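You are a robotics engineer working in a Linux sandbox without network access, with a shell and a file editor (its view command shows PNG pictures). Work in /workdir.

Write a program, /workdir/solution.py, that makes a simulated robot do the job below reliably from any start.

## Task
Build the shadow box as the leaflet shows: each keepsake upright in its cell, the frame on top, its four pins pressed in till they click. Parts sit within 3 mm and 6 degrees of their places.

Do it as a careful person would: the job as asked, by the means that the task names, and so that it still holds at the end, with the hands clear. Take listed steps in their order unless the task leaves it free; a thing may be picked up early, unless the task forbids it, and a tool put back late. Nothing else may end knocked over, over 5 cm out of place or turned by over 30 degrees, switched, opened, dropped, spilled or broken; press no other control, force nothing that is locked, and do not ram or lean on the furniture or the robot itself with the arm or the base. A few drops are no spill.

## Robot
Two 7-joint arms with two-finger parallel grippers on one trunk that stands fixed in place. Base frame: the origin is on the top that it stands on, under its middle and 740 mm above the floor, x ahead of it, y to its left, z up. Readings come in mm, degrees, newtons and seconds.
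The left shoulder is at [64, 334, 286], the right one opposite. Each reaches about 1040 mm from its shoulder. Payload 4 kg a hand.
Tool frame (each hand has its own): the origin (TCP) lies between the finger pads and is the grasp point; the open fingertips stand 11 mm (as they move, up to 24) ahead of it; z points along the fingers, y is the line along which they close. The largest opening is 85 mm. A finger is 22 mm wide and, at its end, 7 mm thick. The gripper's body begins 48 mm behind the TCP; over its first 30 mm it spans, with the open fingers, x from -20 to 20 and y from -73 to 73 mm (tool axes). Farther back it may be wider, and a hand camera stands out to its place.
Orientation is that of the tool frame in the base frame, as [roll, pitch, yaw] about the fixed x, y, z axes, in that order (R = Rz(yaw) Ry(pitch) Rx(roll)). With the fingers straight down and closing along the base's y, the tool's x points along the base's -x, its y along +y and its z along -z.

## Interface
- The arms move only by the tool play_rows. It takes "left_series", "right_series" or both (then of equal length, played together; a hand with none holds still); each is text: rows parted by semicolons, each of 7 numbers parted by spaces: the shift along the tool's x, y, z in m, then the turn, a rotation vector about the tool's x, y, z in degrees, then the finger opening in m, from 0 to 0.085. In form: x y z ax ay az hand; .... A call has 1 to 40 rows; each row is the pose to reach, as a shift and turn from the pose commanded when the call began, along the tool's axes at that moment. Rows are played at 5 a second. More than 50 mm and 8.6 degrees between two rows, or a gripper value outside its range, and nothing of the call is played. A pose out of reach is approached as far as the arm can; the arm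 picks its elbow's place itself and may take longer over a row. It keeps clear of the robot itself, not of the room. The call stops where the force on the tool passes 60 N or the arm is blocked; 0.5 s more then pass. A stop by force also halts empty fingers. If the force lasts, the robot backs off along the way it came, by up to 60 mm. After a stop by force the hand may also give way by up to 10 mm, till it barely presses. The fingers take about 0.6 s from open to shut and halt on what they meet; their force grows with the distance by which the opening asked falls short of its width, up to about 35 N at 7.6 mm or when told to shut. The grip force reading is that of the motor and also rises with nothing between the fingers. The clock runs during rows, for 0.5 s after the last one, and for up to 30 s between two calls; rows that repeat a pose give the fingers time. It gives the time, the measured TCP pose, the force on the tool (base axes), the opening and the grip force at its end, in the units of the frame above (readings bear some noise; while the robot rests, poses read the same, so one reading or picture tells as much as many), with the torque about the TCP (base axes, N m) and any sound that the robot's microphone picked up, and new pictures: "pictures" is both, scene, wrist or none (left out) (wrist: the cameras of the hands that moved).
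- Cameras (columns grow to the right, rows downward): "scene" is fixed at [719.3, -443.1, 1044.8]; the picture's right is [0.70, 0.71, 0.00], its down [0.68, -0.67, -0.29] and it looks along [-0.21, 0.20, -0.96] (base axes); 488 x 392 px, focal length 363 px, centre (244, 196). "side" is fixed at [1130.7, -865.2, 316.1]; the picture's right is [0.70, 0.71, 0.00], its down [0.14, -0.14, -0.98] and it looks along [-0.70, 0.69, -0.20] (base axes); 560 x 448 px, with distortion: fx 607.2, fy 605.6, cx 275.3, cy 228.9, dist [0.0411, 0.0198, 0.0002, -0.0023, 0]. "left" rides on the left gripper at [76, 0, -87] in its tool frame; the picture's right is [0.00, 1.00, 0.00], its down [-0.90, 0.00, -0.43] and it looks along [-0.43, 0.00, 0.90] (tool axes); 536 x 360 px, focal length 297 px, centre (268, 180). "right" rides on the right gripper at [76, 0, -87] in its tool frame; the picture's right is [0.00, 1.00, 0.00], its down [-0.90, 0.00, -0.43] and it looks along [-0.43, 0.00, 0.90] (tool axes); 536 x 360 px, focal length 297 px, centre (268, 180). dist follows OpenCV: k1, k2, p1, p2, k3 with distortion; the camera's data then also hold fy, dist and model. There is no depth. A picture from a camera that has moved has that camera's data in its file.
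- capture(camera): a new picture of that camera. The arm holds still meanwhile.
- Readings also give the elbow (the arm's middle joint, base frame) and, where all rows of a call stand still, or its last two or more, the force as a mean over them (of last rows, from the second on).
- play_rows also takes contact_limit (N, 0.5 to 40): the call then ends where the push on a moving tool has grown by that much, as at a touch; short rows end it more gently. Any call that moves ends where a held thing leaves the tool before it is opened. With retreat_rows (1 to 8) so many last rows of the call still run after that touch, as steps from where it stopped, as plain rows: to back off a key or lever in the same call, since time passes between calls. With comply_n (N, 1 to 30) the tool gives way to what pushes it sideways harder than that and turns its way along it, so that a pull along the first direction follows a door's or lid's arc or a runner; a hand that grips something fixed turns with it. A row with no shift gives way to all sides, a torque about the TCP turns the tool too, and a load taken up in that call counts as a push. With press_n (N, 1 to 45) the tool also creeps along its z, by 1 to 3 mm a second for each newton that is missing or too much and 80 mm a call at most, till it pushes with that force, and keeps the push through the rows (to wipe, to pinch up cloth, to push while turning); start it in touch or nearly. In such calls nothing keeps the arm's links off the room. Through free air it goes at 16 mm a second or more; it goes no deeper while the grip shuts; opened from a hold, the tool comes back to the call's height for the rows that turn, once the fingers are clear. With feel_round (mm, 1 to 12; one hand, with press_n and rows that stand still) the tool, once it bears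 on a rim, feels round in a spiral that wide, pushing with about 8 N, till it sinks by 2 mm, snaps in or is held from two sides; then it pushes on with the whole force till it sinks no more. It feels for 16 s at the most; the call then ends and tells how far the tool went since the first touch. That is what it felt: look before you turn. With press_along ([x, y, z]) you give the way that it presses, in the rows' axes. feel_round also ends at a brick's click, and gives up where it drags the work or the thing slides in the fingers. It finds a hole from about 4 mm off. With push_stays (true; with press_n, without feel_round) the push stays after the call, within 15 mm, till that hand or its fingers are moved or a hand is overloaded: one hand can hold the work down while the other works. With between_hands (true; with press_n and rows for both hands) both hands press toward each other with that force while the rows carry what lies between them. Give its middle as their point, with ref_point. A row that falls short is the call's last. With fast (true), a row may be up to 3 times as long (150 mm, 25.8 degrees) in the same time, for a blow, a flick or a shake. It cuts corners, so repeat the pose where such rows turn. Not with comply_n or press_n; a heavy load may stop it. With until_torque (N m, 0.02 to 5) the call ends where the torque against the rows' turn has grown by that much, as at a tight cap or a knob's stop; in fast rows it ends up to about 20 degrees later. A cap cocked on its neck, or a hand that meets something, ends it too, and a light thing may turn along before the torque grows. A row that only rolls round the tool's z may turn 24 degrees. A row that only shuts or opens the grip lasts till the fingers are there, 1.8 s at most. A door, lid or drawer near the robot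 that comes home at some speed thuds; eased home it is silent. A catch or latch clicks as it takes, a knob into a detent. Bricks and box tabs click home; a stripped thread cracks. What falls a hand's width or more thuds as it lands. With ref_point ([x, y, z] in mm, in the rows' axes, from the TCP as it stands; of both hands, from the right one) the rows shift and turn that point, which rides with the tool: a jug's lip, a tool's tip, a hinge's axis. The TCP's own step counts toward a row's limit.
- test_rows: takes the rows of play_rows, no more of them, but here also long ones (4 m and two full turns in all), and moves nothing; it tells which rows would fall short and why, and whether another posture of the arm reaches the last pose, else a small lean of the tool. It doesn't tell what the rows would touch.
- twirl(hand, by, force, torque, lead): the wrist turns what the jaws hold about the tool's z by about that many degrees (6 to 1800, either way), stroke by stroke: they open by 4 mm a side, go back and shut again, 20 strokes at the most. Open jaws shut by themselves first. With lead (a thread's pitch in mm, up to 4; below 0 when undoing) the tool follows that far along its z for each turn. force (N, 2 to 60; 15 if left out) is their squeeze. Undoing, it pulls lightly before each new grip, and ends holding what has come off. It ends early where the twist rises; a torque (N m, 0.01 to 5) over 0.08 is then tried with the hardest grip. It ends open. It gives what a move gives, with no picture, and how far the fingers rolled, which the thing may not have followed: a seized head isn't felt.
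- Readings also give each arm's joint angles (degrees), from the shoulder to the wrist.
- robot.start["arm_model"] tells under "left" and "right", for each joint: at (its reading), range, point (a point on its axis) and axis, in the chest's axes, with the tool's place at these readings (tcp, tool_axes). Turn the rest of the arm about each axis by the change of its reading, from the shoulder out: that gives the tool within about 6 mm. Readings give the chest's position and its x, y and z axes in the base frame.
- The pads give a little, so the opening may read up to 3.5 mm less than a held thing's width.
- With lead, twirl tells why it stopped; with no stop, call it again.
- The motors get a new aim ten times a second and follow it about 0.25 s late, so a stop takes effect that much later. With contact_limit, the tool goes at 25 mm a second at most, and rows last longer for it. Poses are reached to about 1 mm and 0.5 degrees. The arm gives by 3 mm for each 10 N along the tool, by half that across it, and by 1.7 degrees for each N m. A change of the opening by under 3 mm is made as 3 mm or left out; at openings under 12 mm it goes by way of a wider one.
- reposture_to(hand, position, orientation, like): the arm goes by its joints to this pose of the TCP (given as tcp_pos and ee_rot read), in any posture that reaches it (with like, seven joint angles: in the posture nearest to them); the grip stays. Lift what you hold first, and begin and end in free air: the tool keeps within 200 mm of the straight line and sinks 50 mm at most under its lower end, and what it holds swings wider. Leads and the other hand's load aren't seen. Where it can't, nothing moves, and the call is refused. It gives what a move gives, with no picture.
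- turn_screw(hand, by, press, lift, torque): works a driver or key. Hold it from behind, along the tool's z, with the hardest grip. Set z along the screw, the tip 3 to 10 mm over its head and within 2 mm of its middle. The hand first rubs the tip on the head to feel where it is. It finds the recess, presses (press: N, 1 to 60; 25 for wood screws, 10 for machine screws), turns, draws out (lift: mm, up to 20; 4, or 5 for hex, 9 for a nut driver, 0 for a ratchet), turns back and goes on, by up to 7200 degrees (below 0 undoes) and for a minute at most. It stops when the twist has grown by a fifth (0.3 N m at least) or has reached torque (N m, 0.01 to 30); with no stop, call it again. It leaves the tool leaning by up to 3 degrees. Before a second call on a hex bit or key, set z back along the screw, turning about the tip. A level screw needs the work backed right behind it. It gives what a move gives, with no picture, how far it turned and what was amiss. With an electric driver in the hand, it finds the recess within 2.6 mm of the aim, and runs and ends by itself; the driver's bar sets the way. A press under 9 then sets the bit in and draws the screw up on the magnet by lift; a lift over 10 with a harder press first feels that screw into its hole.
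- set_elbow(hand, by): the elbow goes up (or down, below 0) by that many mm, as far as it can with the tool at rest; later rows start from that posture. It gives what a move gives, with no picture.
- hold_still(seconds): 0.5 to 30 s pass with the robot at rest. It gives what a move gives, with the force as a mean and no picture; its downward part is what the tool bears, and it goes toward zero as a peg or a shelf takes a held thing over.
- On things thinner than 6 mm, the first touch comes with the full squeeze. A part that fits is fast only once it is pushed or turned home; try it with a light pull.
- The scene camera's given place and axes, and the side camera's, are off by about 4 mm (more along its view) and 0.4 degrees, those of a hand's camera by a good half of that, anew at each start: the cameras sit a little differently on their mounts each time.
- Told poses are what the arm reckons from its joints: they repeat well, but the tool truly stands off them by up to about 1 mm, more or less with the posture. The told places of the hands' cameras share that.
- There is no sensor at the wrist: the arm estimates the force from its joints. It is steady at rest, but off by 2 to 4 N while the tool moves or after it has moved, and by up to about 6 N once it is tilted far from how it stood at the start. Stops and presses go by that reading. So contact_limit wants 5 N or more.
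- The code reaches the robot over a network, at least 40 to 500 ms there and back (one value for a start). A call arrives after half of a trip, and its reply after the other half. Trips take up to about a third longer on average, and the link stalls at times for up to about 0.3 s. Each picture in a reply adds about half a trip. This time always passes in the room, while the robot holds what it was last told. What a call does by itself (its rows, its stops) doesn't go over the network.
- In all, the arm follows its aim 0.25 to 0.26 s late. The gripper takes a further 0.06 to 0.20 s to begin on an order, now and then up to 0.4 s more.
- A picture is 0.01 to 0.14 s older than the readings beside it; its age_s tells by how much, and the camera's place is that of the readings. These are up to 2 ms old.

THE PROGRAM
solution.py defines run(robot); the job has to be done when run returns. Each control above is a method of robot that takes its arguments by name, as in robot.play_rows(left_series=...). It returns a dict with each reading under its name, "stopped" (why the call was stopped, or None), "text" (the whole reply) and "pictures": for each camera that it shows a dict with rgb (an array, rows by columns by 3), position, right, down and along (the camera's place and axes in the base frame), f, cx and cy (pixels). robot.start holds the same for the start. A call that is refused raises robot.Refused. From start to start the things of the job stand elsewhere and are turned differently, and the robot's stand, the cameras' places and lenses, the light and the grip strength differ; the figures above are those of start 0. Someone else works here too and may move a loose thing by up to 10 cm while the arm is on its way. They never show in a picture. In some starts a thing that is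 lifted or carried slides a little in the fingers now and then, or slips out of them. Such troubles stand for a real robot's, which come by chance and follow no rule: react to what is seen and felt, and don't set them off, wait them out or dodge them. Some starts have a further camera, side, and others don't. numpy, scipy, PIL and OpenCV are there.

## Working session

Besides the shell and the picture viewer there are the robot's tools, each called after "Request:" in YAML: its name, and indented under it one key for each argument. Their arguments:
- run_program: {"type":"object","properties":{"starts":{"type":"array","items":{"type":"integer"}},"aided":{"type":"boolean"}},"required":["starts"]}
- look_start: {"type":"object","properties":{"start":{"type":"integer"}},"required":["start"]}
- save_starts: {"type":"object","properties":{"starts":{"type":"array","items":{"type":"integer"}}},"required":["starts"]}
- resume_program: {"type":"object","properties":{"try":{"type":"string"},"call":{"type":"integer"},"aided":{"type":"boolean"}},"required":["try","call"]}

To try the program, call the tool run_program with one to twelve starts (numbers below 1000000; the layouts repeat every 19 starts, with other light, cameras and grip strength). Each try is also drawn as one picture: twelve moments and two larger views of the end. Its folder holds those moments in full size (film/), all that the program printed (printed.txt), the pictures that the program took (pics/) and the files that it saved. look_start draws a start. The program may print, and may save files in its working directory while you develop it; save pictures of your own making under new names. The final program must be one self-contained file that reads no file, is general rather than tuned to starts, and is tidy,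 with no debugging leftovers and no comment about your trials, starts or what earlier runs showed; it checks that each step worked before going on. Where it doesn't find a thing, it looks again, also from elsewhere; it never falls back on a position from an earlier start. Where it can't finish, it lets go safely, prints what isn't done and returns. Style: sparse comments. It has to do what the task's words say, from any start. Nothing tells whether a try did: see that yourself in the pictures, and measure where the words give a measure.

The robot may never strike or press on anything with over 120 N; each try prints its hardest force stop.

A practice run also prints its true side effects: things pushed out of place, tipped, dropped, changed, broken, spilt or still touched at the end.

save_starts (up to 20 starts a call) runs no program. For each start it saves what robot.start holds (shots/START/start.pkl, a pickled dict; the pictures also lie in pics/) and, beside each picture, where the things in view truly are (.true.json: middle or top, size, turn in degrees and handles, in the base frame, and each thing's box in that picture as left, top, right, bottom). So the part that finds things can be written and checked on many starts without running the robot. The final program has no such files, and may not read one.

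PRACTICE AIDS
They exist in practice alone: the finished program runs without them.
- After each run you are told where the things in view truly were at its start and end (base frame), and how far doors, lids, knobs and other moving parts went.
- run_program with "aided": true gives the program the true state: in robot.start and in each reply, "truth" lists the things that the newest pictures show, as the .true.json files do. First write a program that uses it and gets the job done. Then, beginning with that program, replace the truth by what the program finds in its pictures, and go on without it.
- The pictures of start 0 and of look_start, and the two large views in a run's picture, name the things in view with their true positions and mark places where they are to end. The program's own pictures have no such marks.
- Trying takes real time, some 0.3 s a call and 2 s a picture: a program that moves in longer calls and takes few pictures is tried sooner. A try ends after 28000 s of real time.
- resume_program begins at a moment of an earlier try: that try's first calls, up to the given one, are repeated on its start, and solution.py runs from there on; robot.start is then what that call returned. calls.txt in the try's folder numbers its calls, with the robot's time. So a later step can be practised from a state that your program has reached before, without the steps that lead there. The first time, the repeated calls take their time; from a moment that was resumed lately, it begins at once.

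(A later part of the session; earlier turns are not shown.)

```bash
cd /workdir && cat src/e_bench.py
```

```text
# ---------------------------------------------------------------- the bench

STATIONS = [("right", READY["right"], 85), ("right", READY["right"], 0),
            ("right", shift(560, -180, 330) @ pointing(180, 20), 85),
            ("right", shift(750, -180, 330) @ pointing(180, 20), 85),
            ("left", shift(260, -60, 310) @ pointing(90, 20), 85),
            ("left", shift(260, 100, 330) @ pointing(90, 20), 85)]
Box = namedtuple("Box", "top x y")


def around(T, by):
    return T[0, 3] - by, T[0, 3] + by, T[1, 3] - by, T[1, 3] + by


def covers(box, point):
    return (np.abs(apply(inv(box.top), point)[:2]) < (box.x, box.y)).all()


class Bench:
    """The two arms, what they have seen, and where the case stands."""

    def __init__(self, robot):
        self.robot = robot
        self.left, self.right = Arm(robot, "left"), Arm(robot, "right")
        self.working = self.right
        self.posts = np.array([self.left.chain.points[0, :2], self.right.chain.points[0, :2], (0, 0)])
        self.views = {}
        self.case = self.board = self.source = None
        self.top, self.height, self.carry = CASE, RIM, 92.
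        self.pinned, self.loose = [], []
        self.planned, self.failed, self.false, self.lost = [], [], [], []

    def use(self, arm):
        """Only one arm is over the bench at a time, and it begins untwisted."""
        if arm is not self.working:
            self.rest()
            self.working.reposture(PARKED[self.working.side])
            self.working = arm
            arm.reposture(READY[arm.side])
        elif abs(arm.q[2]) > 60:
            log('  reposture', arm.side, arm.q)
            self.rest()
            arm.reposture(READY[arm.side])

    # ---- room to move

    def boxes(self):
        """The board, its bar, the case and the frame's rails: the middle of the top, half length and half width."""
        rails = [Box(at_height(self.case, self.height) @ shift(x, y), width / 2, height / 2)
                 for x, y, width, height in (FRAME.rails if self.top is FRAME else ())]
        return [Box(self.board, 125, 142), Box(self.board @ shift(0, 122.5, BAR_TOP - BOARD_TOP), 100, 12),
                Box(self.case, 99, 87)] + rails

    def level(self, point):
        return max([0] + [box.top[2, 3] for box in self.boxes() if covers(box, point)])

    def clash(self, T, opening, others=()):
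        """How deep the open fingers would reach into what stands about."""
        corners = apply(T, finger_corners(opening))
        depth = 0.
        for top, x, y in chain(self.boxes(), others):
            p = apply(inv(top), corners)
            depth = max(depth, np.min([x + 1 - np.abs(p[:, 0]), y + 1 - np.abs(p[:, 1]), -p[:, 2]], 0).max())
        return depth

    def effort(self, arm, T):
        """Strain, and nearness of the hand to the robot's posts, the bench, what borders it and the pins that are in."""
        guards = apply(T, GUARD[:, :3])
        gaps = norm(guards[:, None, :2] - self.posts, axis=2) - GUARD[:, 3:] - 52
        gap = (gaps + np.maximum(guards[:, 2:] - 380, 0)).min()
        centres, radii = guards[:len(HAND)], HAND[:, 3]
        low = 50 - (centres[:, 2] - radii).min()
        back = (centres[:, 1] + radii - 0.5 * centres[:, 2])[centres[:, 0] + radii > 240].max(initial=0)
        beyond = (centres[:, 0] + radii - 850)[centres[:, 2] - radii < 220].max(initial=0)
        heads = min([30] + [(norm(centres - apply(self.case, (*HOLES[k], 20)), axis=1) - radii).min() for k in self.pinned])
        if gap < 0 or low > 25 or heads < 16:
            return np.inf
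        return arm.chain.strain(T) + max(0, 20 - gap) / 6 + max(0, low) / 4 + back / 10 + beyond / 20 + (30 - heads) / 6

    def transfers(self, T, takes, ends, extra=lambda tool: 0):
        """Options for a thing at T: the cheapest takes (cost, arm, grasp), each with its cheapest ends (cost, pose)."""
        options, takes = [], sorted((take for take in takes if take[0] < np.inf), key=lambda take: take[0])
        for cost, arm, grasp in chain(*([take for take in takes if take[1] is arm][:8] for arm in (self.right, self.left))):
            tools = [P @ grasp.pose for _, P in ends]
            costs = [cost + end[0] + self.effort(arm, tool) + extra(tool) for end, tool in zip(ends, tools)]
            options += [(costs[k], arm, grasp, [T @ grasp.pose, tools[k]]) for k in np.argsort(costs)[:4]]
        return options

    def choose(self, options):
        """Of options (cost, arm, grasp, goals), the cheapest that the robot can reach; what has failed costs more."""
        def price(option):
            return option[0] + 3 * sum(norm(between(T, goal)) < 14 for T, goal in product(self.failed, option[3]))

        options = sorted((option for option in options if option[0] < np.inf), key=price)
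        self.planned = options[0][3][:1] if options else []
        for arm in dict.fromkeys(option[1] for option in options):
            self.use(arm)
            best, least = None, np.inf
            for option in [option for option in options if option[1] is arm][:40]:
                grasp, goals = option[2:]
                cost = price(option) + (arm.detour(goals, self.carry, grasp.width + 8) if price(option) < least else 0)
                if cost < least:
                    best, least = (grasp, goals), cost
            if best:
                log('  plan', arm.side, least, best[0].cost, best[0].width)
                self.planned = best[1][:2]
                return best
        raise Setback("it is out of reach")

    # ---- looking

    def scan(self, order=range(len(STATIONS))):
        """Fresh views of the bench, from one place after another."""
        for k in order:
            side, station, opening = STATIONS[k]
            arm = getattr(self, side)
            self.use(arm)
            arm.travel(station, self.carry + 60, exactly=False)
            arm.grip(opening)
            self.views[k] = arm.look()
            if k == 0 and self.board is not None:
                self.find_board([self.views[k]])
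            yield self.views[k]

    def hidden(self, point, eye):
        return any(self.level(p) > p[2] for p in point + np.arange(3, 45, 3)[:, None] * unit(eye - point))

    def vantage(self, arm, point, distance, yaws, lean, row):
        """A pose with a clear sight of the point, swung about it as far as the arm's reach asks."""
        x, y = unit(point[:2] - arm.chain.points[0, :2])
        best, least = None, np.inf
        for swing in (0, -8, 8, -16, 16, -24, 24, -32, 32):
            for yaw in yaws if abs(swing) / 10 < least else ():
                T = arm.camera_on(point, distance, turn(-y * swing, x * swing) @ pointing(yaw, lean), row)
                cost = self.effort(arm, T) + abs(swing) / 10 + norm(between(arm.aim, T)[3:]) / 200
                cost += self.clash(raised(T, -14), 85) if T[2, 3] < 90 else 0
                if cost < least and cost + 2 * (hidden := self.hidden(point, apply(T, arm.mount[:3, 3]))) < least:
                    best, least = T, cost + 2 * hidden
        if best is None:
            raise Setback("its place cannot be looked at")
        return best

    def look_at(self, point, distance, yaws=range(0, 360, 30), lean=20, row=130, opening=85):
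        arm = self.working
        arm.travel(self.vantage(arm, point, distance, yaws, lean, row), self.carry, opening, exactly=False)
        return arm.look()

    def mask(self, view, point, behind=True):
        """Hides the bar and the case in a view of a point beside them; if asked, also where they stand behind it."""
        for top, x, y in self.boxes()[1:3]:
            p, eye = apply(inv(top), [point, view.pose[:3, 3]])[:, :2]
            outside = np.abs(p) > (x, y)
            if outside.any() and (behind or not (outside & (eye * np.sign(p) > (x, y))).any()):
                view.hide(apply(top, prism(rectangle(2 * x, 2 * y), 10 - top[2, 3], 0)), margin=1)

    def bare_spots(self, view, radius):
        """A few places on the board with so much bare wood round them, or as much as there is."""
        grid = area_grid((-125, 125, -142, 110), 2.)
        points = apply(self.board, lifted(grid.reshape(-1, 2), 0))
        colours, seen = view.colours(points)
        bare = (alike(colours, np.median(colours[seen], 0), 1.3) > 0.5) & seen
        room = 2 * distance_transform_edt(np.pad(bare.reshape(grid.shape[:2]), 1))[1:-1, 1:-1].ravel()
        spots = []
        for point in sorted(points[room >= min(radius, room.max() - 2)], key=lambda p: -p[0] - 0.3 * p[1]):
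            if len(spots) < 4 and all(norm(point - spot) > 40 for spot in spots):
                spots.append(point)
        return spots

    def find_case(self):
        for _ in self.scan():
            if len(self.views) >= 4:
                views = list(self.views.values())
                fits = [Fit(CASE, views, guess, [9, 9, 1, .05, .05, 4])
                        for guess in search(CASE, views, BENCH, RIM, 3., range(-45, 135, 2), 5)]
                best = max(fits, key=lambda f: f.count)
                log('case', info(best.pose), best.share)
                if best.share > 0.4:
                    self.case = levelled(best.pose, RIM)
                    return
        raise Setback("it is not to be seen")

    def find_board(self, views):
        guesses = search(BOARD, views, BENCH, BOARD_TOP, 3., range(-44, 45, 2))
        best = max((Fit(BOARD, views, guess, [9, 9, .1, .05, .05, 4]) for guess in guesses), key=lambda f: f.count)
        log('board', info(best.pose), best.share, best.count)
        if best.share > 0.5 or self.board is None:
            self.board = levelled(best.pose, BOARD_TOP)

    def calibrate(self, arm):
        self.use(arm)
        ahead = 180 + arm.chain.bearing(self.case @ DOWN)
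        self.look_at_case(260, [ahead])
        views = [self.look_at(self.case[:3, 3], distance, [ahead + yaw], lean, 140)
                 for yaw, lean, distance in ((0, 10, 240), (80, 0, 220), (-80, 0, 220), (20, -15, 200))]
        case = levelled(calibrate(arm, CASE, views, levelled(self.case, RIM)), RIM)
        fits = [Fit(CASE, [view], case, [2, 2, 1, .05, .05, 1], (4, 2)) for view in views]
        log('calibrated', info(case), between(np.eye(4), arm.correction), [(round(float(f.share), 2), round(apart(f.pose, case), 2)) for f in fits])
        if any(fit.share < 0.6 or apart(fit.pose, case) > 1.5 for fit in fits):
            arm.correction = np.eye(4)
            raise Setback("the views of the case do not agree")
        self.case, arm.gain = case, arm.gain * CASE.balance(views, case)

    def see_case(self, view, within=0):
        """Follows the case in this view, or searches for it within that many mm. False if too little of it shows."""
        for k in self.pinned:
            view.hide(apply(self.case, prism(disc(8, *HOLES[k]), 10, 36)))
        fit = Fit(self.top, [view], levelled(self.case, self.height), [3, 3, 0.7, .05, .05, 2])
        if within and fit.share < 0.8:
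            yaws = yaw_of(self.case) + np.arange(-60, 61, 2)
            for guess in search(self.top, [view], around(self.case, within), self.height, 2., yaws, 3):
                other = Fit(self.top, [view], guess, [5, 5, 0.7, .05, .05, 3])
                fit = other if other.count > 1.15 * fit.count else fit
        log('  case moved', between(self.case, raised(fit.pose, RIM - self.height))[[0, 1, 2, 5]], fit.share, fit.count, fit.doubt[[0, 1, 5]])
        share = 0.7 if within or apart(fit.pose, self.case) < 4 else 0.85
        if fit.share < share or fit.count < (80 if within else 25) or fit.doubt[:2].max() > 0.5:
            return False
        self.case = raised(fit.pose, RIM - self.height)
        return True

    def regain_case(self, view, hidden=lambda view: None):
        """Finds the case anew in wider views than this one."""
        for distance, swing in ((270, 0), (340, 0), (400, 0), (340, 50), (340, -50)):
            yaw = yaw_of(view.tool @ DOWN) + swing
            wide = self.look_at(self.case[:3, 3], distance, [yaw, yaw - 60, yaw + 60], 15, 110, None)
            hidden(wide)
            if self.see_case(wide, 240):
                return
        raise Setback("the case is not to be seen")

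    def look_at_case(self, distance, yaws=range(0, 360, 30)):
        view = self.look_at(self.case[:3, 3], distance, yaws, 15, 140)
        if not self.see_case(view):
            self.regain_case(view)
            view = self.look_at(self.case[:3, 3], distance, yaws, 15, 140)
        return view

    # ---- handling

    def play_both(self, left, right):
        """Rows for both hands; the shorter list waits at its last pose. True if all were played."""
        ways, series = {self.left: left, self.right: right}, {}
        for arm, way in ways.items():
            series |= arm.rows([(T, arm.opening) for T in way + way[-1:] * (max(len(left), len(right)) - len(way))])
        reply = self.robot.play_rows(**series)
        for arm, way in ways.items():
            arm.read(reply)
            arm.aim = arm.at if reply["stopped"] else way[-1]
        return not reply["stopped"]

    def take(self, goal, width, play, squeeze=9., bulky=False, least=None):
        """Down round a thing of this width, with so much play, and up with it. A brittle one is first squared by a light touch."""
        arm = self.working
        arm.move(raised(goal, 22), width + play, stride=6)
        if not arm.move(goal, stride=4, contact_limit=8):
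            st(arm, 'in the way')
            if norm(between(arm.at, goal)) > 4:
                raise Setback("something is in the way of the fingers")
        for opening in (width + 2.2, width - 1, width + 2.2) if squeeze < 3 else ():
            arm.grip(opening)
        found = arm.grip(width - squeeze)
        st(arm, 'gripped')
        if not (arm.holds() and (least or max(width - 4.5, width / 2)) < found < width + 2):
            raise Setback("it was not gripped")
        self.source, gripped, arm.bulky = arm.aim, arm.at, bulky
        if not (arm.rise(arm.aim[2, 3] + 16, 4) and arm.holds()):
            raise Setback("it did not come up")
        return gripped

    def hover(self, place, held=np.eye(4), part=None, check=None):
        """Brings a held part to a place in the case's axes, sees both at once, and tells its pose in the hand."""
        def hide_part(view):
            for body in part.bodies if part else ():
                view.hide(apply(view.tool @ held, body))

        arm, steady = self.working, False
        for _ in range(5):
            before, goal = self.case, self.case @ place @ inv(held)
            arm.travel(goal, self.carry if apart(goal, arm.aim) > 70 else 0)
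            view = arm.look()
            if part:
                fit = part.in_hand(view, held)
                log('  in hand', between(view.tool @ held, fit.pose), fit.share, fit.count, arm.width)
                if fit.share < 0.4:
                    raise Setback("it does not sit in the fingers as it should")
                held = inv(view.tool) @ fit.pose
            hide_part(view)
            if not ((check and check(view)) or self.see_case(view) or steady):
                self.regain_case(view, hide_part)
                steady = norm(between(before, self.case)) < 2
            elif norm(between(before, self.case)) < 4:
                return held
        raise Setback("the case does not stay in sight")

    def release(self, opening):
        arm = self.working
        arm.grip(opening)
        self.source, arm.bulky = None, False
        arm.rise(max(arm.aim[2, 3] + 25, 80), 6)

    def lay(self, goal):
        arm = self.working
        arm.travel(raised(goal, 14), self.carry)
        arm.move(goal, stride=2, contact_limit=6)
        st(arm, 'laid')
        self.release(arm.width + 8)

    def recover(self):
        """Puts back what is still held, clears the hand and forgets where the loose things were."""
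        arm = self.working
        st(arm, 'recover')
        self.views, self.loose = {}, []
        self.failed, self.planned = self.failed + self.planned[:1 if self.source is None else 2], []
        if self.source is not None and arm.holds():
            if apart(arm.aim, self.source) > 5:
                arm.travel(raised(self.source, 16), self.carry)
            arm.move(self.source, stride=2, contact_limit=6)
        if self.source is not None:
            self.lost = [levelled(arm.at @ DOWN, 20)]
        self.release(max(arm.width + 5, arm.opening))

    def rest(self):
        self.working.travel(READY[self.working.side], self.carry + 60, exactly=False)
```

```bash
cd /workdir && sed -n 1,400p src/f_job.py
```

```text
# ---------------------------------------------------------------- the job

class Job(Bench):

    def __init__(self, robot):
        super().__init__(robot)
        self.rack, self.lengthwise, self.filled = None, 0., []
        self.pressed = self.laid = 0

    def steps(self):
        return [("finding the case", self.begin),
                ("setting up the left camera", partial(self.calibrate, self.left)),
                ("setting up the right camera", partial(self.calibrate, self.right)),
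                ("finding the kit", self.survey),
                *((f"a {size} divider", partial(self.fit_divider, k)) for k, size in enumerate(("long", "long", "short", "short"))),
                *(("the " + tile.name, partial(self.fit_tile, tile, cell)) for tile, cell in zip(TILES, CELLS)),
                ("the frame", self.fit_frame),
                *(("a pin", self.fit_pin) for _ in HOLES)]

    def begin(self):
        self.left.move(at_height(self.left.aim, 380))
        self.left.reposture(PARKED["left"])
        self.right.reposture(READY["right"])
        self.working = self.right
        self.find_case()
        self.find_board([self.views[0], self.views[1]])

    def survey(self):
        list(self.scan([k for k in range(4) if k not in self.views]))
        self.find_board([self.views[0], self.views[1]])
        racks = search(RACK, [self.views[2], self.views[3]], BENCH, RACK_TOP - 8, 2., range(-90, 90, 3))
        self.rack = np.median([T[:3, 3] for T in racks], 0)
        log('rack', self.rack)

    # ---- dividers

    def find_dividers(self, length):
        """Lengths and poses of those that stand in the rack; it looks on till it sees one of this length, or all if one is lost."""
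        standing = []
        for yaw, distance in ((270, 220), (90, 220), (270, 320), (90, 320)):
            view = self.look_at(self.rack, distance, [yaw], -3, 150)
            self.mask(view, self.rack)
            standing += [(n, T) for n, T in standing_dividers(view, around(shift(*self.rack), distance / 2))
                         if not covers(Box(self.case, 99, 87), T[:3, 3])]
            log('dividers', [(n, info(T)) for n, T in standing])
            if not self.lost and any(n == length for n, _ in standing):
                break
        return standing

    def find_stray(self, k, standing, anywhere):
        """Looks for a divider outside the rack and its grooves: where one was last let go and, if asked, all over."""
        def strays(views, box):
            for view, body in product(views, known):
                view.hide(body, margin=2)
            return strays_in(views, box, SLOTS[k][0])

        def places():
            yield from self.lost
            for view in self.scan() if anywhere else ():
                yield from (fit.pose for fit in strays([view], BENCH)[:2] if fit.score > 0.25)

        tried = []
        frame = FRAME.spot(next(self.scan([3])), BENCH, [27])
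        self.look_at_case(300)
        known = [apply(frame.pose, body) for body in FRAME.bodies if frame.score > 0.4]
        known += [apply(T, Divider(n).bodies[0]) for n, T in standing + [(n, self.case @ raised(S, WALL - RIM)) for n, S in SLOTS[:k]]]
        for T in places():
            if all(apart(T, other) > 40 for other in tried):
                tried.append(T)
                self.use(self.right)
                views = [self.look_at(T[:3, 3], 230, yaw_of(T) + np.add(side, (0, -20, 20)), 0, 150) for side in (90, -90)]
                fit = strays(views, around(T, 140))[0]
                log('  stray', info(T), '->', info(fit.pose), fit.part.on_edge, fit.score)
                if fit.score > 0.35:
                    return fit.part, fit.part.upright(views, fit.pose)
        return None, None

    def take_standing(self, part, T, grasp):
        arm = self.working
        T = min((T @ turn(z=a) for a in (0, 180)), key=lambda T: self.effort(arm, T @ grasp))
        arm.travel(raised(T @ grasp, 30), self.carry, 18)
        fit = Fit(part, [arm.look()], T, [1, 2, .1, .1, .1, 1])
        log('  seen', between(T, fit.pose), fit.share, fit.count)
        if fit.share < 0.35:
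            raise Setback("it is no longer where it was")
        self.take(fit.pose @ grasp, 3, 15, bulky=True)
        arm.move(raised(arm.aim, 14), stride=6)

    def make_room(self, T, pinch):
        """Shut fingers touch the middle of a flat divider and open there, which eases aside what stands close by.

        Tells how much higher it lies than it was seen.
        """
        arm = self.working
        middle = raised(pinch @ shift((inv(pinch) @ T)[0, 3]), 5.3)
        start = min((middle @ shift(0, y) for y in (0, -3, 3)), key=lambda P: self.clash(raised(P, 2), 8))
        arm.travel(raised(start, 40), self.carry, 0)
        arm.move(raised(start, 10), stride=4, contact_limit=8)
        arm.move(at_height(start, fingertip(0)), stride=1.5, contact_limit=6)
        higher = arm.at[2, 3] - middle[2, 3]
        st(arm, 'touched %.1f' % higher)
        if higher > 6:
            raise Setback("something is in the way of the fingers")
        for opening in (12, 20, 28, 38):
            arm.move(raised(middle, higher + 2), opening)
            st(arm, 'spread')
        arm.move(raised(middle, higher + 40), 34, stride=8)
        return higher

    def take_flat(self, part, T, grasp, standing):
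        """The right hand lifts the divider by its edges and passes it to the left, which takes it by its faces."""
        left, right = self.left, self.right
        others, options = [Box(P, n / 2, 3.5) for n, P in standing], []
        for pinch in part.pinches():
            goals = [T @ pinch.pose, PASSING @ pinch.pose]
            cost = pinch.cost + 3 * self.clash(raised(goals[0], 2), 34, others) - goals[0][2, 3] / 8
            options.append((cost + sum(self.effort(right, goal) for goal in goals), right, pinch, goals))
        _, goals = self.choose(options)
        higher = self.make_room(T, goals[0]) if T[2, 3] < 18 else 0
        right.travel(raised(goals[0], higher + 35), 0 if higher else self.carry, 34)
        held = inv(self.take(raised(goals[0], higher), 26, 8, squeeze=6, bulky=True)) @ raised(T, higher)
        right.travel(goals[1], self.carry)
        taking = right.at @ held @ grasp
        left.travel(taking @ shift(z=-45), 0, 22)
        if not (left.move(taking, stride=5, contact_limit=8) and left.grip(0) > 1.5):
            left.grip(22)
            left.move(taking @ shift(z=-45))
            left.travel(PARKED["left"], exactly=False)
            raise Setback("it was not passed to the left hand")
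        st(left, 'passed')
        right.grip(40)
        right.move(right.aim @ shift(z=-60))
        self.source, left.bulky, right.bulky = self.case @ shift(0, 81, 26) @ grasp, True, False
        self.use(left)

    def take_divider(self, k, grasp):
        """One that has strayed comes first, as it may be in the way, unless it lies at the foot of its twin."""
        self.use(self.right)
        length = SLOTS[k][0]
        standing = self.find_dividers(length)
        racked = [T for n, T in standing if n == length]
        part, T = self.find_stray(k, standing, not racked) if self.lost or not racked else (None, None)
        self.lost = [T] if part else []
        if racked and (not part or T[2, 3] < 18 and min(apart(T, twin) for twin in racked) < 45):
            return self.take_standing(Divider(length, 18), racked[0], grasp)
        if not part:
            raise Setback("it is not to be seen")
        if part.on_edge:
            self.take_standing(part, T, grasp)
        else:
            self.take_flat(part, T, grasp, standing)
        self.lost = []

    def fit_divider(self, k):
        length, slot = SLOTS[k]
        grasp = shift(length / 2 - 75, 0, -11) @ pointing(180, 20) @ shift(z=-fingertip(3))
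        self.take_divider(k, grasp)
        arm, held = self.working, inv(grasp)
        slot = min((slot @ turn(z=a) for a in (0, 180)),
                   key=lambda S: self.effort(arm, self.case @ S @ grasp) + abs(between(arm.aim @ held, self.case @ S)[5]) / 180)
        near, far = (pose(slot[:3, 3] * side, slot[:3, :3]) for side in (3.16, -3.16))
        wall = near if self.effort(arm, self.case @ near @ grasp) < self.effort(arm, self.case @ far @ grasp) + 2 else far
        for attempt in range(8):
            held = self.hover(slot @ shift(-5, 7, 32), self.square_up(held, wall), Divider(length))
            if self.lower_divider(self.case @ slot @ shift(self.lengthwise), held, (-1) ** attempt):
                return self.release(16)
        raise Setback("it does not go into its grooves")

    def square_up(self, held, wall):
        """Presses the divider flat on a wall of the case, as it may have slid or turned in the fingers."""
        arm = self.working
        self.hover(wall @ shift(z=26 + 18), held)
        if arm.move(self.case @ wall @ shift(z=26 - 12) @ inv(held), stride=3, contact_limit=12):
            raise Setback("it does not come down on the case")
        st(arm, 'on wall %.1f' % ((arm.at @ held)[2, 3] - RIM - 26))
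        pressed = raised(arm.aim, -4)
        arm.play([pressed @ shift(z=18) @ turn(y=a) @ shift(z=-18) for a in (0, 2.4, 2.4, -2, -2, 1.5, 1.5, -1, -1, .5, 0, 0)])
        st(arm, 'rocked %.1f' % ((arm.at @ held)[2, 3] - RIM - 26))
        arm.play([raised(arm.at, -0.7)] * 2)
        st(arm, 'eased %.1f' % ((arm.at @ held)[2, 3] - RIM - 26))
        held = inv(arm.at) @ levelled(arm.at @ held, RIM + 26)
        arm.move(raised(arm.aim, 7), stride=4)
        return held

    def lower_divider(self, slot, held, side):
        """Rolled, one bottom edge finds both grooves and draws the loose case into line. False if it came back up."""
        def tool(across, height, roll=0, along=0):
            return slot @ shift(along, side * across, height) @ turn(-side * roll) @ shift(0, -side * 1.5, 26) @ inv(held)

        def caught():
            """1 or -1 where that end bears on the rim and tips the hand, else 0."""
            pitch = between(arm.aim, arm.at)[4]
            return np.copysign(1, pitch) * (arm.at[2, 3] - arm.aim[2, 3] + 2 * abs(pitch) > 1.4)

        def short_by():
            return (arm.at @ held)[2, 3] - WALL

        arm = self.working
        arm.move(tool(-0.3, 2, 14))
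        arm.through([tool(0.3, -1.5, 14), tool(3, -2.2, 14), tool(3, -2.6, 7), tool(2.6, -3.6)], 0.8, 1.5)
        st(arm, 'entered')
        if end := caught():
            self.lengthwise = np.clip(self.lengthwise - end, -2.5, 2.5)
            slot = slot @ shift(-2 * end)
            arm.through([tool(1.5, -3.2), tool(1.5, -3.2, 0, -end), tool(2.6, -3.6)], 0.6, 1.5)
            st(arm, 'entered again')
        if not caught():
            arm.through([tool(1.9, -6)], 0.8, 1.5)
            arm.move(tool(1.9, -31.5), stride=2, contact_limit=8)
            if 1 < short_by() < 5:
                arm.move(tool(1.9, -32.5), stride=1, contact_limit=14)
            st(arm, 'down %.1f' % short_by())
            if short_by() < 1.5:
                return True
        arm.move(at_height(arm.aim, self.carry), stride=4)
        return False

    # ---- tiles

    def best_of(self, fits):
        """Score and pose of a tile's best match; it counts less if it floats, or where a close look found nothing."""
        def score(fit):
            gap = min(p[2] - self.level(p) for p in apply(fit.pose, Tile.bodies[0]))
            missed = any(apart(fit.pose, T) < 15 for T in self.false)
            if fit.pose[2, 3] < 24 and any(apart(fit.pose, self.case @ cell) < 25 for cell in self.filled):
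                return 0.
            return fit.score / (1 + (max(0, gap - 3) / 4) ** 2) * (0.6 if missed else 1)

        return max(((score(fit), fit.pose) for fit in fits), key=lambda match: match[0], default=(0, None))

    def locate(self, tile):
        """From the views at hand, or else in the free cells and then all over the bench."""
        slack = [5, 5, 1, 1, 1, 8]
        score, T = self.best_of(fit for view in self.views.values() for fit in tile.spot(view, BENCH, [9], 2., slack))
        log('  located', info(T) if score else None, score)
        if score > 0.4:
            return T
        self.use(self.right)
        view, fits = self.look_at_case(230), []
        for cell in CELLS[TILES.index(tile):]:
            if tile.likest([view], tile.both_ways(self.case @ cell))[0] > 0.5 and (T := self.inspect(tile, cell)) is not None:
                return T
        for view in chain([view], self.scan((0, 2, 4, 1, 5, 3))):
            fits += tile.spot(view, BENCH, [9, 36], 2., slack)
            score, T = self.best_of(fits)
            log('  located', info(T), score)
            if score > 0.45:
                break
        if score < 0.22:
            raise Setback("it is not to be seen")
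        return T

    def takes(self, tile, T):
        for arm, grasp in product((self.right, self.left), tile.grasps):
            cost = grasp.cost + 0.5 * (arm is self.left) + 0.3 * (arm is not self.working) + self.effort(arm, T @ grasp.pose)
            if cost < np.inf:
                yield cost + self.clash(T @ grasp.pose, grasp.width + 8), arm, grasp

    def setting(self, arm, grasp, cell):
        """The cost of setting a tile in the cell with this grasp, and the tool's poses for it."""
        goals = [self.case @ P @ grasp.pose for P in (entry(cell, 0, 0, 10), cell)]
        return fouling(cell, cell @ grasp.pose, grasp.width + 4) / 10 + max(self.effort(arm, T) for T in goals), goals

    def ways_to_cell(self, tile, cell, T):
        options = []
        for cost, arm, grasp in self.takes(tile, T):
            effort, goals = self.setting(arm, grasp, cell)
            options.append((cost + effort, arm, grasp, [T @ grasp.pose] + goals))
        return options

    def afloat(self, T, view):
        """A plate that a grip has narrowed looks farther away, as if it had sunk into its ground."""
        z = max(min(self.level(p) for p in apply(T, Tile.bodies[0])), min(self.level(T[:3, 3]), BOARD_TOP)) + 2.5
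        return T if T[2, 3] > z - 1.5 else flat(*view.point_at(view.project(T[:3, 3]), z), yaw_of(T))

    def see_tile(self, tile, T):
        """The tile's pose in a fresh view from close by, where it was last seen at T."""
        view, slack, in_case = self.working.look(), [3, 3, 4, 8, 8, 6], self.level(T[:3, 3]) == self.case[2, 3]
        self.mask(view, T[:3, 3])
        self.false = [P for P in self.false if apart(P, T) > 15]
        fits = [tile.match([view], T, slack)]
        if self.best_of(fits)[0] < 0.6:
            fits += tile.spot(view, around(T, 70), [T[2, 3] - 5, T[2, 3] + 3], 1., slack)
        score, seen = self.best_of(fits)
        log('  seen', info(seen), score)
        if score > (0.25 if in_case else 0.48):
            return tile.nearest(seen if in_case else self.afloat(seen, view), T)
        if in_case and tile.likest([view], [T])[0] > 0.6:
            return T
        self.false.append(T)
        raise Setback("it is no longer where it was")

    def take_tile(self, tile, T, ways):
        """Takes the tile by the best of the ways that there are from its pose; tells the grasp and the tool's goal."""
        for _ in range(5):
            grasp, goals = self.choose(ways(T))
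            arm, over = self.working, raised(goals[0], 35)
            arm.travel(over, self.carry if apart(over, arm.aim) > 30 else 0, 70)
            before, T = T, self.see_tile(tile, T)
            change = between(before, T)
            if norm(change[:3]) < 5 and norm(change[3:]) < 5:
                play = next((play for play in (12, 8) if self.clash(T @ grasp.pose, grasp.width + play) == 0), 5)
                self.take(T @ grasp.pose, grasp.width, play, tile.squeeze)
                return grasp, goals[-1]
        raise Setback("its place cannot be made out")

    def wedged(self, T):
        """Whether the plate of a tile reaches into the far end of the bar."""
        top, x, y = self.boxes()[1]
        p = apply(inv(top) @ T, edges_of(rectangle(54, 46), 0, 4)[:, :3])
        return T[2, 3] < 18 and np.min([x - p[:, 0], p[:, 0] - 40, y - np.abs(p[:, 1])], 0).max() > 4.5

    def plate_grasp(self, T):
        """The tool's pose round a tile's plate on the board, the jaws closing along the bar."""
        yaw = yaw_of(self.board) + wrap(yaw_of(T) - yaw_of(self.board), 90)
        return flat(*T[:2, 3], BOARD_TOP + 0.3, yaw) @ shift(0, -6) @ pointing(90) @ shift(z=-fingertip(54))

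    def wriggle(self, hold):
        """The hands draw apart while the right one twists the plate to and fro. True once the pull has gone."""
        def pull():
            return (left.force - right.force) @ along / 2

        left, right, along = self.left, self.right, self.board[:3, 0]
        start, pivot = raised(right.aim, -2), shift(*(right.at[:3, 3] + self.board[:3, :3] @ (-14, 24, 0)))
        for gap, twists in ((18, ()), (36, ()), (36, (-8, -16, -22, -16, -8, 0, 8, 16, 8, 0))):
            drawn = shift(*along * gap / 2)
            way = [drawn @ pivot @ turn(z=a) @ inv(pivot) @ start for a in twists] or right.line(drawn @ start, stride=2)
            if not self.play_both(left.line(inv(drawn) @ hold, stride=2), way):
                return False
            st(right, 'pull %.1f' % pull())
            if pull() < 5:
                return right.holds()
        return False

    def work_loose(self, tile, T):
        """Frees a wedged tile while the left hand holds the bar, and lays it on the board."""
        left, right = self.left, self.right
        x, y, _ = self.bare_spots(next(self.scan([0])), 42)[0]
        hold = self.board @ shift(-50, 122.5, BAR_TOP - BOARD_TOP - 9) @ pointing(0, -25) @ shift(z=-fingertip(24))
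        right.travel(raised(self.plate_grasp(T), 45), self.carry, 70)
        T, freed = self.see_tile(tile, T), False
        if not self.wedged(T):
            return
        aside = shift(-40, 110, 120) @ hold
        try:
            left.travel(aside, 0, 34)
            left.travel(raised(hold, 20), self.carry)
            if not (left.move(hold, stride=3, contact_limit=8) and left.grip(10) > 19):
                raise Setback("the bar cannot be held")
            for _ in range(10):
                right.travel(raised(self.plate_grasp(T), 22), 0, 64)
                right.move(self.plate_grasp(T), stride=3, contact_limit=8)
                right.grip(57)
                freed = right.grip(51.5) > 52.2 and self.wriggle(hold)
                if freed:
                    right.rise(right.aim[2, 3] + 30, 4)
                    break
                self.play_both(left.line(hold, stride=2), right.line(right.at, stride=2))
                right.grip(64)
                right.rise(right.aim[2, 3] + 45, 4)
                right.travel(raised(self.plate_grasp(T), 45), 0, 70)
                T = self.see_tile(tile, T)
                if not self.wedged(T):
                    return
        finally:
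            if left.holds():
                left.move(hold, stride=2)
            left.grip(34)
            left.travel(aside, self.carry, exactly=False)
            left.travel(PARKED["left"], exactly=False)
            self.views = {}
        if not freed:
            raise Setback("it is wedged in the bar")
        self.lay(shift(x, y, BOARD_TOP + 0.8) @ pointing(yaw_of(right.aim @ DOWN)) @ shift(z=-fingertip(54)))

    def bring_near(self, tile, cell, T):
        """A tile that no hand takes to its cell with ease is first laid out on the board. Tells its pose."""
        direct = min((way[0] for way in self.ways_to_cell(tile, cell, T)), default=np.inf) + len(self.failed)
        if direct < 4:
            return T
        spots = self.bare_spots(next(self.scan([0])), 42)
        easy = sorted(((grasp.cost + self.setting(arm, grasp, cell)[0], arm, grasp)
                       for arm, grasp in product((self.right, self.left), tile.grasps)), key=lambda way: way[0])[:6]
        ends = [(min(cost + self.effort(arm, P @ grasp.pose) for cost, arm, grasp in easy), P)
                for P in (flat(x, y, z + 2.5, yaw) for (x, y, z), yaw in product(spots, range(0, 360, 30)))]

        def ways(T):
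            return self.transfers(T, self.takes(tile, T), ends)

        log('  relay', direct, min((way[0] for way in ways(T)), default=np.inf), np.array(spots).round().tolist())
        if min((way[0] for way in ways(T)), default=np.inf) > direct - 1:
            return T
        grasp, goal = self.take_tile(tile, T, ways)
        self.lay(goal)
        return goal @ inv(grasp.pose)

    def set_tile(self, tile, cell, grasp):
        """One corner dips into the cell and slides into the cell's corner; the tile is levelled there and lowered."""
```

```bash
cd /workdir && cat src/b_arm.py; cat exp.py; cat dev.py
```

```text
# ---------------------------------------------------------------- arms

WRIST = 309.5
HAND = np.array([[70, 0, -100, 34], [-30, 0, -100, 26], [0, 0, -80, 40], [0, 0, -140, 45], [0, 0, -220, 46], [0, 0, -WRIST, 56]])
GUARD = np.vstack([HAND, [[0, 30, -40, 45], [0, -30, -40, 45], [0, 0, -100, 55], [0, 0, -220, 55]]])
LUG = [(-54, y, -83) for y in (-24, -12, 0, 12, 24)]
PARKED = {"left": shift(330, 230, 380) @ pointing(180), "right": shift(230, -680, 350) @ pointing(110)}
READY = {"left": shift(330, -80, 330) @ pointing(120), "right": shift(330, -180, 330) @ pointing(180, 20)}
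ALOFT = 190.


class Chain:
    """Kinematics of one arm, from the model that the robot gives at the start."""

    def __init__(self, start, side):
        model = start["arm_model"][side]
        chest = pose(start["chest position"], np.array(start["chest axes"]).T)
        self.zero = np.array(model["at"])
        self.low, self.high = np.array(model["range"]).T
        self.points = apply(chest, model["point"])
        self.axes = unit(np.array(model["axis"]) @ chest[:3, :3].T)
        self.tool = chest @ pose(model["tcp"], np.array(model["tool_axes"]).T)

    def forward(self, q):
        turns = Rotation.from_rotvec(self.axes * np.radians(q - self.zero)[:, None]).as_matrix()
        T, points, axes = np.eye(4), [], []
        for point, axis, R in zip(self.points, self.axes, turns):
            points.append(apply(T, point))
            axes.append(T[:3, :3] @ axis)
            T = T @ pose(point - R @ point, R)
        return T @ self.tool, np.array(points), np.array(axes)

    def bearing(self, T):
        wrist = apply(T, (0, 0, -WRIST)) - self.points[0]
        return np.degrees(np.arctan2(wrist[1], wrist[0]))

    def inverse(self, T, swivel=0.):
        """Joint angles with the elbow up and the third joint at swivel, or None."""
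        if not 240 < norm(apply(T, (0, 0, -WRIST)) - self.points[1]) < 734:
            return None
        q = np.array([self.bearing(T) * self.axes[0, 2], 30, swivel, 90, 0, 60, 0])
        q[6] = between(self.forward(q)[0], T)[5]
        free = [0, 1, 3, 4, 5, 6]
        for _ in range(40):
            here, points, axes = self.forward(q)
            error = np.r_[(T - here)[:3, 3] / 300, Rotation.from_matrix((T @ inv(here))[:3, :3]).as_rotvec()]
            if np.abs(error).max() < 2e-3:
                return wrap(q)
            J = np.c_[np.cross(axes, here[:3, 3] - points) / 300, axes].T[:, free]
            d = np.linalg.solve(J.T @ J + 1e-4 * np.eye(6), J.T @ error)
            q[free] += np.degrees(d) * min(1, 0.5 / np.abs(d).max())
        return None

    def strain(self, T):
        """0 for an easy pose, more near a joint's end or a singular wrist, inf out of reach."""
        q = self.inverse(T)
        if q is None or not (14 < q[3] < 141 and 2 < q[5] < 112 and abs(q[4]) < 110 and abs(q[6]) < 168):
            return np.inf
        return (max(0, q[3] - 130) + max(0, 35 - q[3]) / 2 + max(0, 20 - q[5])
                + max(0, abs(q[6]) - 150) / 2 + max(0, abs(q[4]) - 45) / 5) / 10


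class Arm:
    def __init__(self, robot, side):
        self.robot, self.side = robot, side
        self.chain = Chain(robot.start, side)
        self.read(robot.start)
        self.aim = self.at
        self.opening, self.bulky = min(85., self.width), False
        self.mount = inv(self.at) @ camera_pose(robot.start["pictures"][side])
        self.correction = np.eye(4)
        self.gain = np.ones(3, np.float32)

    def read(self, reply):
        side = self.side
        self.reply = reply
        axes = Rotation.from_euler("xyz", reply[side + "_ee_rot"], degrees=True).as_matrix()
        self.at = pose(reply[side + "_tcp_pos"], axes)
        self.width = reply[side + "_grip_width"]
        self.force = np.array(reply[side + "_force"])
        self.moment = np.array(reply[side + "_moment"])
        self.q = np.array(reply[side + "_joint angles"])
        self.elbow = np.array(reply[side + "_elbow"])

    def rows(self, way):
        return {self.side + "_series": "; ".join(
            " ".join(f"{v:.6f}" for v in [*between(self.aim, T) / [1e3, 1e3, 1e3, 1, 1, 1], opening / 1e3])
            for T, opening in way)}

    def play(self, poses, opening=None, **options):
        """One row for each pose. True if the last one was reached."""
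        self.opening = self.opening if opening is None else float(np.clip(opening, 0, 85))
        alarms = 0
        while poses:
            part, poses = poses[:40], poses[40:]
            self.read(self.robot.play_rows(**self.rows([(T, self.opening) for T in part]), **options))
            stopped = self.reply["stopped"] or ""
            row = int((re.findall(r"row (\d+)", stopped) or [len(part)])[0])
            if "left the tool" in stopped:
                self.aim, alarms = self.at, alarms + 1
                if not self.holds() or alarms > 3:
                    raise Setback("it slipped out of the fingers")
                poses = self.line(part[row - 1]) + part[row:] + poses
            elif "on the row's line" in stopped:
                A, B = ([self.aim] + part)[row - 1:row + 1]
                way = between(A, B)
                self.aim = A @ step(way * (between(A, self.at)[:3] @ way[:3]) / max(way[:3] @ way[:3], 1e-3))
                return False
            elif stopped or "out of reach" in self.reply["text"]:
                self.aim = self.at
                return False
            else:
                self.aim = part[-1]
        return True

    def holds(self):
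        return self.width > self.opening + 0.55

    def bumped(self):
        stopped = self.reply["stopped"]
        return bool(stopped) and "robot's body" not in stopped

    def line(self, goal, start=None, stride=30., swing=7.):
        start = self.aim if start is None else start
        d = between(start, goal)
        n = max(1, int(np.ceil(max(norm(d[:3]) / stride, norm(d[3:]) / swing))))
        return [start @ step(d * k / n) for k in range(1, n + 1)]

    def move(self, goal, opening=None, stride=30., **options):
        return self.play(self.line(goal, stride=stride), opening, **options)

    def through(self, goals, stride, swing, **options):
        way = []
        for goal in goals:
            way += self.line(goal, way[-1] if way else None, stride, swing)
        return self.play(way, **options)

    def grip(self, opening):
        self.play([self.aim] * 3, opening)
        return self.width

    def route(self, goal, height, start=None, q=None):
        """Up, across and down, turning the way that keeps the last joint in its range.

        A bulky load is kept level; otherwise the wrist takes the shortest way.
        """
        start, q = (self.aim, self.q) if start is None else (start, q)
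        A, B = (at_height(T, max(height, T[2, 3])) for T in (start, goal))
        target = self.chain.inverse(goal)
        yaws = [yaw_of(T @ DOWN) for T in (A, B)]
        leans = [between(pointing(yaw), T) if self.bulky else between(np.eye(4), T @ inv(pointing(yaw)))
                 for T, yaw in zip((A, B), yaws)]
        spin = wrap(yaws[1] - yaws[0])
        if target is not None and abs(target[6]) < 170:
            sense = self.chain.axes[0, 2]
            expected = sense * (target[[0, 4, 6]].sum() - q[[0, 4, 6]].sum() + 0.7 * q[2])
            spin += 360 * round((expected - spin) / 360)
        n = int(np.ceil(max(1, norm((B - A)[:3, 3]) / 38, (abs(spin) + norm((leans[1] - leans[0])[3:])) / 8)))
        across = []
        for t in np.arange(1, n + 1) / n:
            lean, upright = turn(*(leans[0] * (1 - t) + leans[1] * t)[3:]), pointing(yaws[0] + spin * t)
            across.append(shift(*(A * (1 - t) + B * t)[:3, 3]) @ (upright @ lean if self.bulky else lean @ upright))
        up = self.line(A, start) if A[2, 3] > start[2, 3] + 1 else []
        return up + across + (self.line(goal, B) if B[2, 3] > goal[2, 3] + 1 else [])

    def rise(self, z, stride=30.):
        """Straight up or, where that is out of reach, slanting homeward."""
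        if self.aim[2, 3] < z - 1 and not self.move(at_height(self.aim, z), stride=stride) and not self.bumped():
            home = (READY[self.side] - self.aim)[:3, 3]
            self.move(shift(*(home * (z - self.aim[2, 3]) / home[2])) @ self.aim, stride=stride)
        return self.aim[2, 3] > z - 3

    def lift_elbow(self):
        shoulder = self.chain.points[1]
        axis = unit(apply(self.at, (0, 0, -WRIST)) - shoulder)
        out = self.elbow - shoulder - axis * (axis @ (self.elbow - shoulder))
        if norm(out) * norm(axis[:2]) - out[2] > 22:
            log('  elbow', self.side, self.q)
            self.read(self.robot.set_elbow(hand=self.side, by=300))

    def travel(self, goal, height=0., opening=None, exactly=True):
        """By rows where they get there, else by the joints, high over the bench.

        The rows go in stages, as the elbow sinks while the hand turns.
        """
        def arrives(way):
            for first in range(0, len(way), 12):
                stage = self.line(way[first], stride=40, swing=8.3) + way[first + 1:first + 12]
                reached = self.play(stage, opening)
                if self.bumped() or norm(between(self.aim, stage[-1])) > 20:
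                    return False
                self.lift_elbow()
            return reached or not exactly or self.move(goal)

        there = arrives(self.route(goal, height))
        if not there and not self.bumped() and self.rise(ALOFT):
            log('  by the joints', self.side, self.q)
            high = at_height(goal, max(goal[2, 3], ALOFT))
            vias = (shift(*(t * (READY[self.side] - high)[:3, 3])) @ high for t in (0, 0.3, 0.6, 1))
            self.reposture(next((T for T in vias if self.chain.strain(T) < np.inf), READY[self.side]))
            there = arrives(self.route(goal, max(height, goal[2, 3] + 20)))
        if not there:
            raise Setback(self.reply["stopped"] or f"the {self.side} hand did not get where it was sent")
        self.aim = self.aim @ step(0.25 * between(self.aim, self.at))

    def detour(self, goals, height, opening):
        """Asks the robot about the way to these poses: 0 if it is free, 2 if it takes another posture, else inf."""
        way, start, q = [], self.aim, self.q
        for goal in goals:
            way += self.route(goal, height, start, q)[-2::-4][::-1] + [goal]
            start, q = goal, self.chain.inverse(goal)
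        text = self.robot.test_rows(**self.rows([(T, opening) for T in way[:40]]))["text"]
        log('  test_rows', text[:200]) if "every row is in reach" not in text else None
        if "every row is in reach" in text:
            return 0
        return 2 if "another posture" in text and "would meet" not in text else np.inf

    def reposture(self, goal):
        q = self.chain.inverse(goal)
        angles = Rotation.from_matrix(goal[:3, :3]).as_euler("xyz", degrees=True)
        self.read(self.robot.reposture_to(hand=self.side, position=goal[:3, 3].tolist(),
                                          orientation=angles.tolist(), like=q.tolist()))
        self.aim = self.at if self.reply["stopped"] else goal

    def look(self):
        picture = self.robot.capture(camera=self.side)["pictures"][self.side]
        return View(picture, self)

    def camera_on(self, point, distance, axes, row=130):
        """Tool pose with these axes that shows the point in the given row of the picture."""
        seen = apply(self.mount, unit(np.array([0, (row - 180) / 297, 1])) * distance)
        return shift(*(np.asarray(point) - apply(axes, seen))) @ axes

def bare_arm(robot, side, opening):
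    arm = Arm.__new__(Arm); arm.robot, arm.side = robot, side; arm.read(robot.r.start); arm.aim = arm.at; arm.opening = opening
    return arm
def variant(name):
    import os
    p = f'/workdir/v/count_{name}'
    k = int(open(p).read()) if os.path.exists(p) else 0
    open(p, 'w').write(str(k + 1))
    return k
def ladder(arm, wide, asks):
    out = []
    for a in asks:
        for o in (wide, a):
            try: arm.grip(o)
            except Setback: out.append('LEFT')
        out.append(f"{a}:{arm.width}/{arm.reply[arm.side + '_grip_force']}{'*' if 'crack' in arm.reply['text'] else ''}")
        if arm.width < a + 0.7 and a < asks[0]: break
    print(*out)
def series(arm, width, G, seq):
    tip = shift(z=fingertip(width)); base = arm.aim
    x = unit(arm.aim[:3, 0] * [1, 1, 0])
    for dx, dz, a in G:
        T = shift(*(x * dx)) @ raised(base, dz) @ tip @ turn(y=a) @ inv(tip)
        arm.grip(width + 10)
        arm.through([raised(arm.aim, 2), raised(T, 2), T], 3, 5)
        out = []
        for o in seq:
            try: arm.grip(o)
            except Setback: out.append('LEFT')
            out.append(f"{o}:{arm.width}/{arm.reply[arm.side + '_grip_force']}{'*' if 'crack' in arm.reply['text'] else ''}")
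        print(dx, dz, a, 'Fz', arm.force[2], *out)
        if arm.width < seq[-1] + 0.8 or '*' in ''.join(out): break
def lighthouse(robot):
    arm = bare_arm(robot, 'left', 31); base = arm.aim
    def snap(n):
        r = robot.capture(camera='left')
        cv2.imwrite(f'p_{n}.png', r['pictures']['left']['rgb'][..., ::-1])
    series(arm, 19, [(9, 3, 0)], (20.2, 15)); snap(0)
    robot.hold_still(seconds=3); snap(1)
    for k, o in enumerate((31, 20.2, 15)):
        try: arm.grip(o)
        except Setback: print('LEFT')
        print(o, arm.width, arm.reply['left_grip_force'], arm.force, 'crack' in arm.reply['text']); snap(k + 2)
    arm.grip(31); robot.hold_still(seconds=10); snap(5)
def trials(arm, width, seq, n, dz=(0, 1.2), seed=0):
    rng = np.random.default_rng(seed); base = arm.aim; tip = shift(z=fingertip(width))
    x = unit(base[:3, 0] * [1, 1, 0]); y = base[:3, 1]; c = shift(*(base @ tip)[:3, 3])
    res = []
    for k in range(n):
        T = shift(*(x * rng.uniform(-1.5, 1.5) + y * rng.uniform(-1, 1))) @ c @ turn(z=rng.uniform(-1.5, 1.5)) @ inv(c) @ raised(base, rng.uniform(*dz))
        arm.play([arm.aim] * 2 + [raised(T, 1), T, T], width + 10) if k == 0 else (arm.grip(width + 8), arm.play([raised(T, 1), T, T]))
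        out = []
        for o in seq:
            try: arm.grip(o)
            except Setback: out.append('LEFT')
            out.append(f"{arm.width}{'*' if 'crack' in arm.reply['text'] else ''}")
        res.append(' '.join(out) + f"/{arm.reply[arm.side + '_grip_force']}")
        if arm.width < seq[-1] + 0.7 or '*' in res[-1]: break
    print(seq, len(res), '|', ' | '.join(res))
def spool(robot):
    arm = bare_arm(robot, 'right', 36); k = variant('sp')
    trials(arm, 24, [(24.6, 21.6), (26.2, 23, 26.2, 22)][k % 2], 25, seed=k)
def pin(robot):
    arm = bare_arm(robot, 'right', 4)
    def snap(n):
        r = robot.capture(camera='right')
        cv2.imwrite(f'p_{n}.png', r['pictures']['right']['rgb'][..., ::-1])
        print(n, arm.at[:3, 3], arm.force, arm.width, 'thud' in arm.reply['text'])
    k = variant('pin')
    arm.move(raised(arm.aim, -7), stride=1.5, contact_limit=12); snap(0)
    if k == 1:
        for r in (1, 2):
            c = arm.aim
            arm.play([shift(x, y) @ c for x, y in disc(r, sides=10)] + [c]); snap(r)
    arm.grip(22); snap(3)
    arm.rise(arm.aim[2, 3] + 25, 6); snap(4)
    arm.move(at_height(arm.aim, 120), 0); snap(5)
def run(robot):
    t = robot.start['time']; print('time', t)
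    if t > 1300: pin(Counting(robot, 678))
    elif t > 600: spool(Counting(robot, 341))
    else: lighthouse(Counting(robot, 156))


# ---- dev
import pickle, sys, traceback
np.set_printoptions(precision=2, suppress=True, linewidth=200, legacy='1.25')
def info(T): return np.round([*T[:3, 3], yaw_of(T), tilt_of(T)], 1)
def log(*a): open('log.txt', 'a').write(' '.join(f'{x:.2f}' if isinstance(x, (float, np.floating)) else str(x) for x in a) + '\n')
_look = Arm.look
NV = [0]
def _kept(self):
    view = _look(self)
    f = sys._getframe(1)
    name = f.f_code.co_name
    if name in ('look_at', 'hover', 'scan'): name = f.f_back.f_code.co_name + '/' + name
    name = f'{NV[0]} {name}'
    log(f'    #{name}', self.side[0], 'call', getattr(self.robot, 'n', 0)); NV[0] += 1
    pickle.dump(dict(name=name, rgb=view.rgb.astype(np.uint8), told=view.told, f=view.f, side=self.side,
        mount=self.mount, corr=self.correction, width=self.width, gain=self.gain), open('views.pkl', 'ab'))
    return view
Arm.look = _kept
_read = Arm.read
def _traced(self, reply):
    _read(self, reply)
    extra = [l for l in reply['text'].split('\n') if l.split(':')[0].replace('left_', '').replace('right_', '') not in
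             ('time', 'tcp_pos', 'ee_rot', 'force', 'moment', 'grip_width', 'grip_force', 'joint angles', 'elbow', 'chest position', 'chest axes', 'stops so far', 'mean force') and 'joints allow' not in l]
    open('trace.txt', 'a').write(f"{getattr(self.robot, 'n', 0)} {reply['time']} {self.side} at {self.at[:3,3]} rot {reply[self.side+'_ee_rot']} q {self.q} F {self.force} w {self.width} {extra}\n")
Arm.read = _traced
def st(a, n=''):
    r = a.reply
    log('  ', n, 'at', a.at[:3, 3], 'err', between(a.aim, a.at).round(1), 'F', a.force, 'w', a.width, (r['stopped'] or '')[:70], [l[:90] for l in r['text'].split('\n') if 'reach' in l or 'sound' in l or 'hear' in l] or '')
class Counting:
    """dev: counts calls so that checkpoints can be resumed"""
    def __init__(self, robot, n=0): self.r, self.n = robot, n
    def __getattr__(self, k):
        v = getattr(self.r, k)
        if k in ('start', 'Refused'): return v
        def f(**kw):
            self.n += 1
            return v(**kw)
        return f
def checkpoint(job, name):
    d = dict(job.__dict__); d['left'], d['right'] = dict(job.left.__dict__), dict(job.right.__dict__); d['working'] = job.working.side
    d['views'], d['loose'] = {}, []
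    d.pop('top'); d.pop('robot')
    for s in ('left', 'right'): d[s].pop('reply'); d[s].pop('chain'); d[s].pop('robot')
    pickle.dump((job.robot.n, d), open(f'cp_{name}.pkl', 'wb')); log('    cp', name, 'call', job.robot.n)
def restore(robot, run, name):
    import glob
    n, d = pickle.load(open(glob.glob(f'/workdir/runs/{run}*/cp_{name}.pkl')[0], 'rb'))
    job = Job.__new__(Job); job.filled = CELLS[:max(0, 14 - name)]; job.lost = []; job.__dict__.update(d); job.robot = Counting(robot, n)
    for s in ('left', 'right'):
        a = Arm.__new__(Arm); a.__dict__.update(d[s]); a.robot = job.robot; a.chain = Chain(robot.start, s); a.reply = robot.start; setattr(job, s, a)
    job.working = getattr(job, d['working']); job.views = {}
    job.top = FRAME if job.height > RIM else CASE
    return job
def resume(robot, run, left, count=99):
    job = restore(robot, run, left)
    work(job, job.steps()[-left:][:count])
_run = run
def run(robot):
    try: _run(Counting(robot))
    except Exception as e: log('SETBACK CRASH', traceback.format_exc()); print('CRASH', repr(e)[:100])
```

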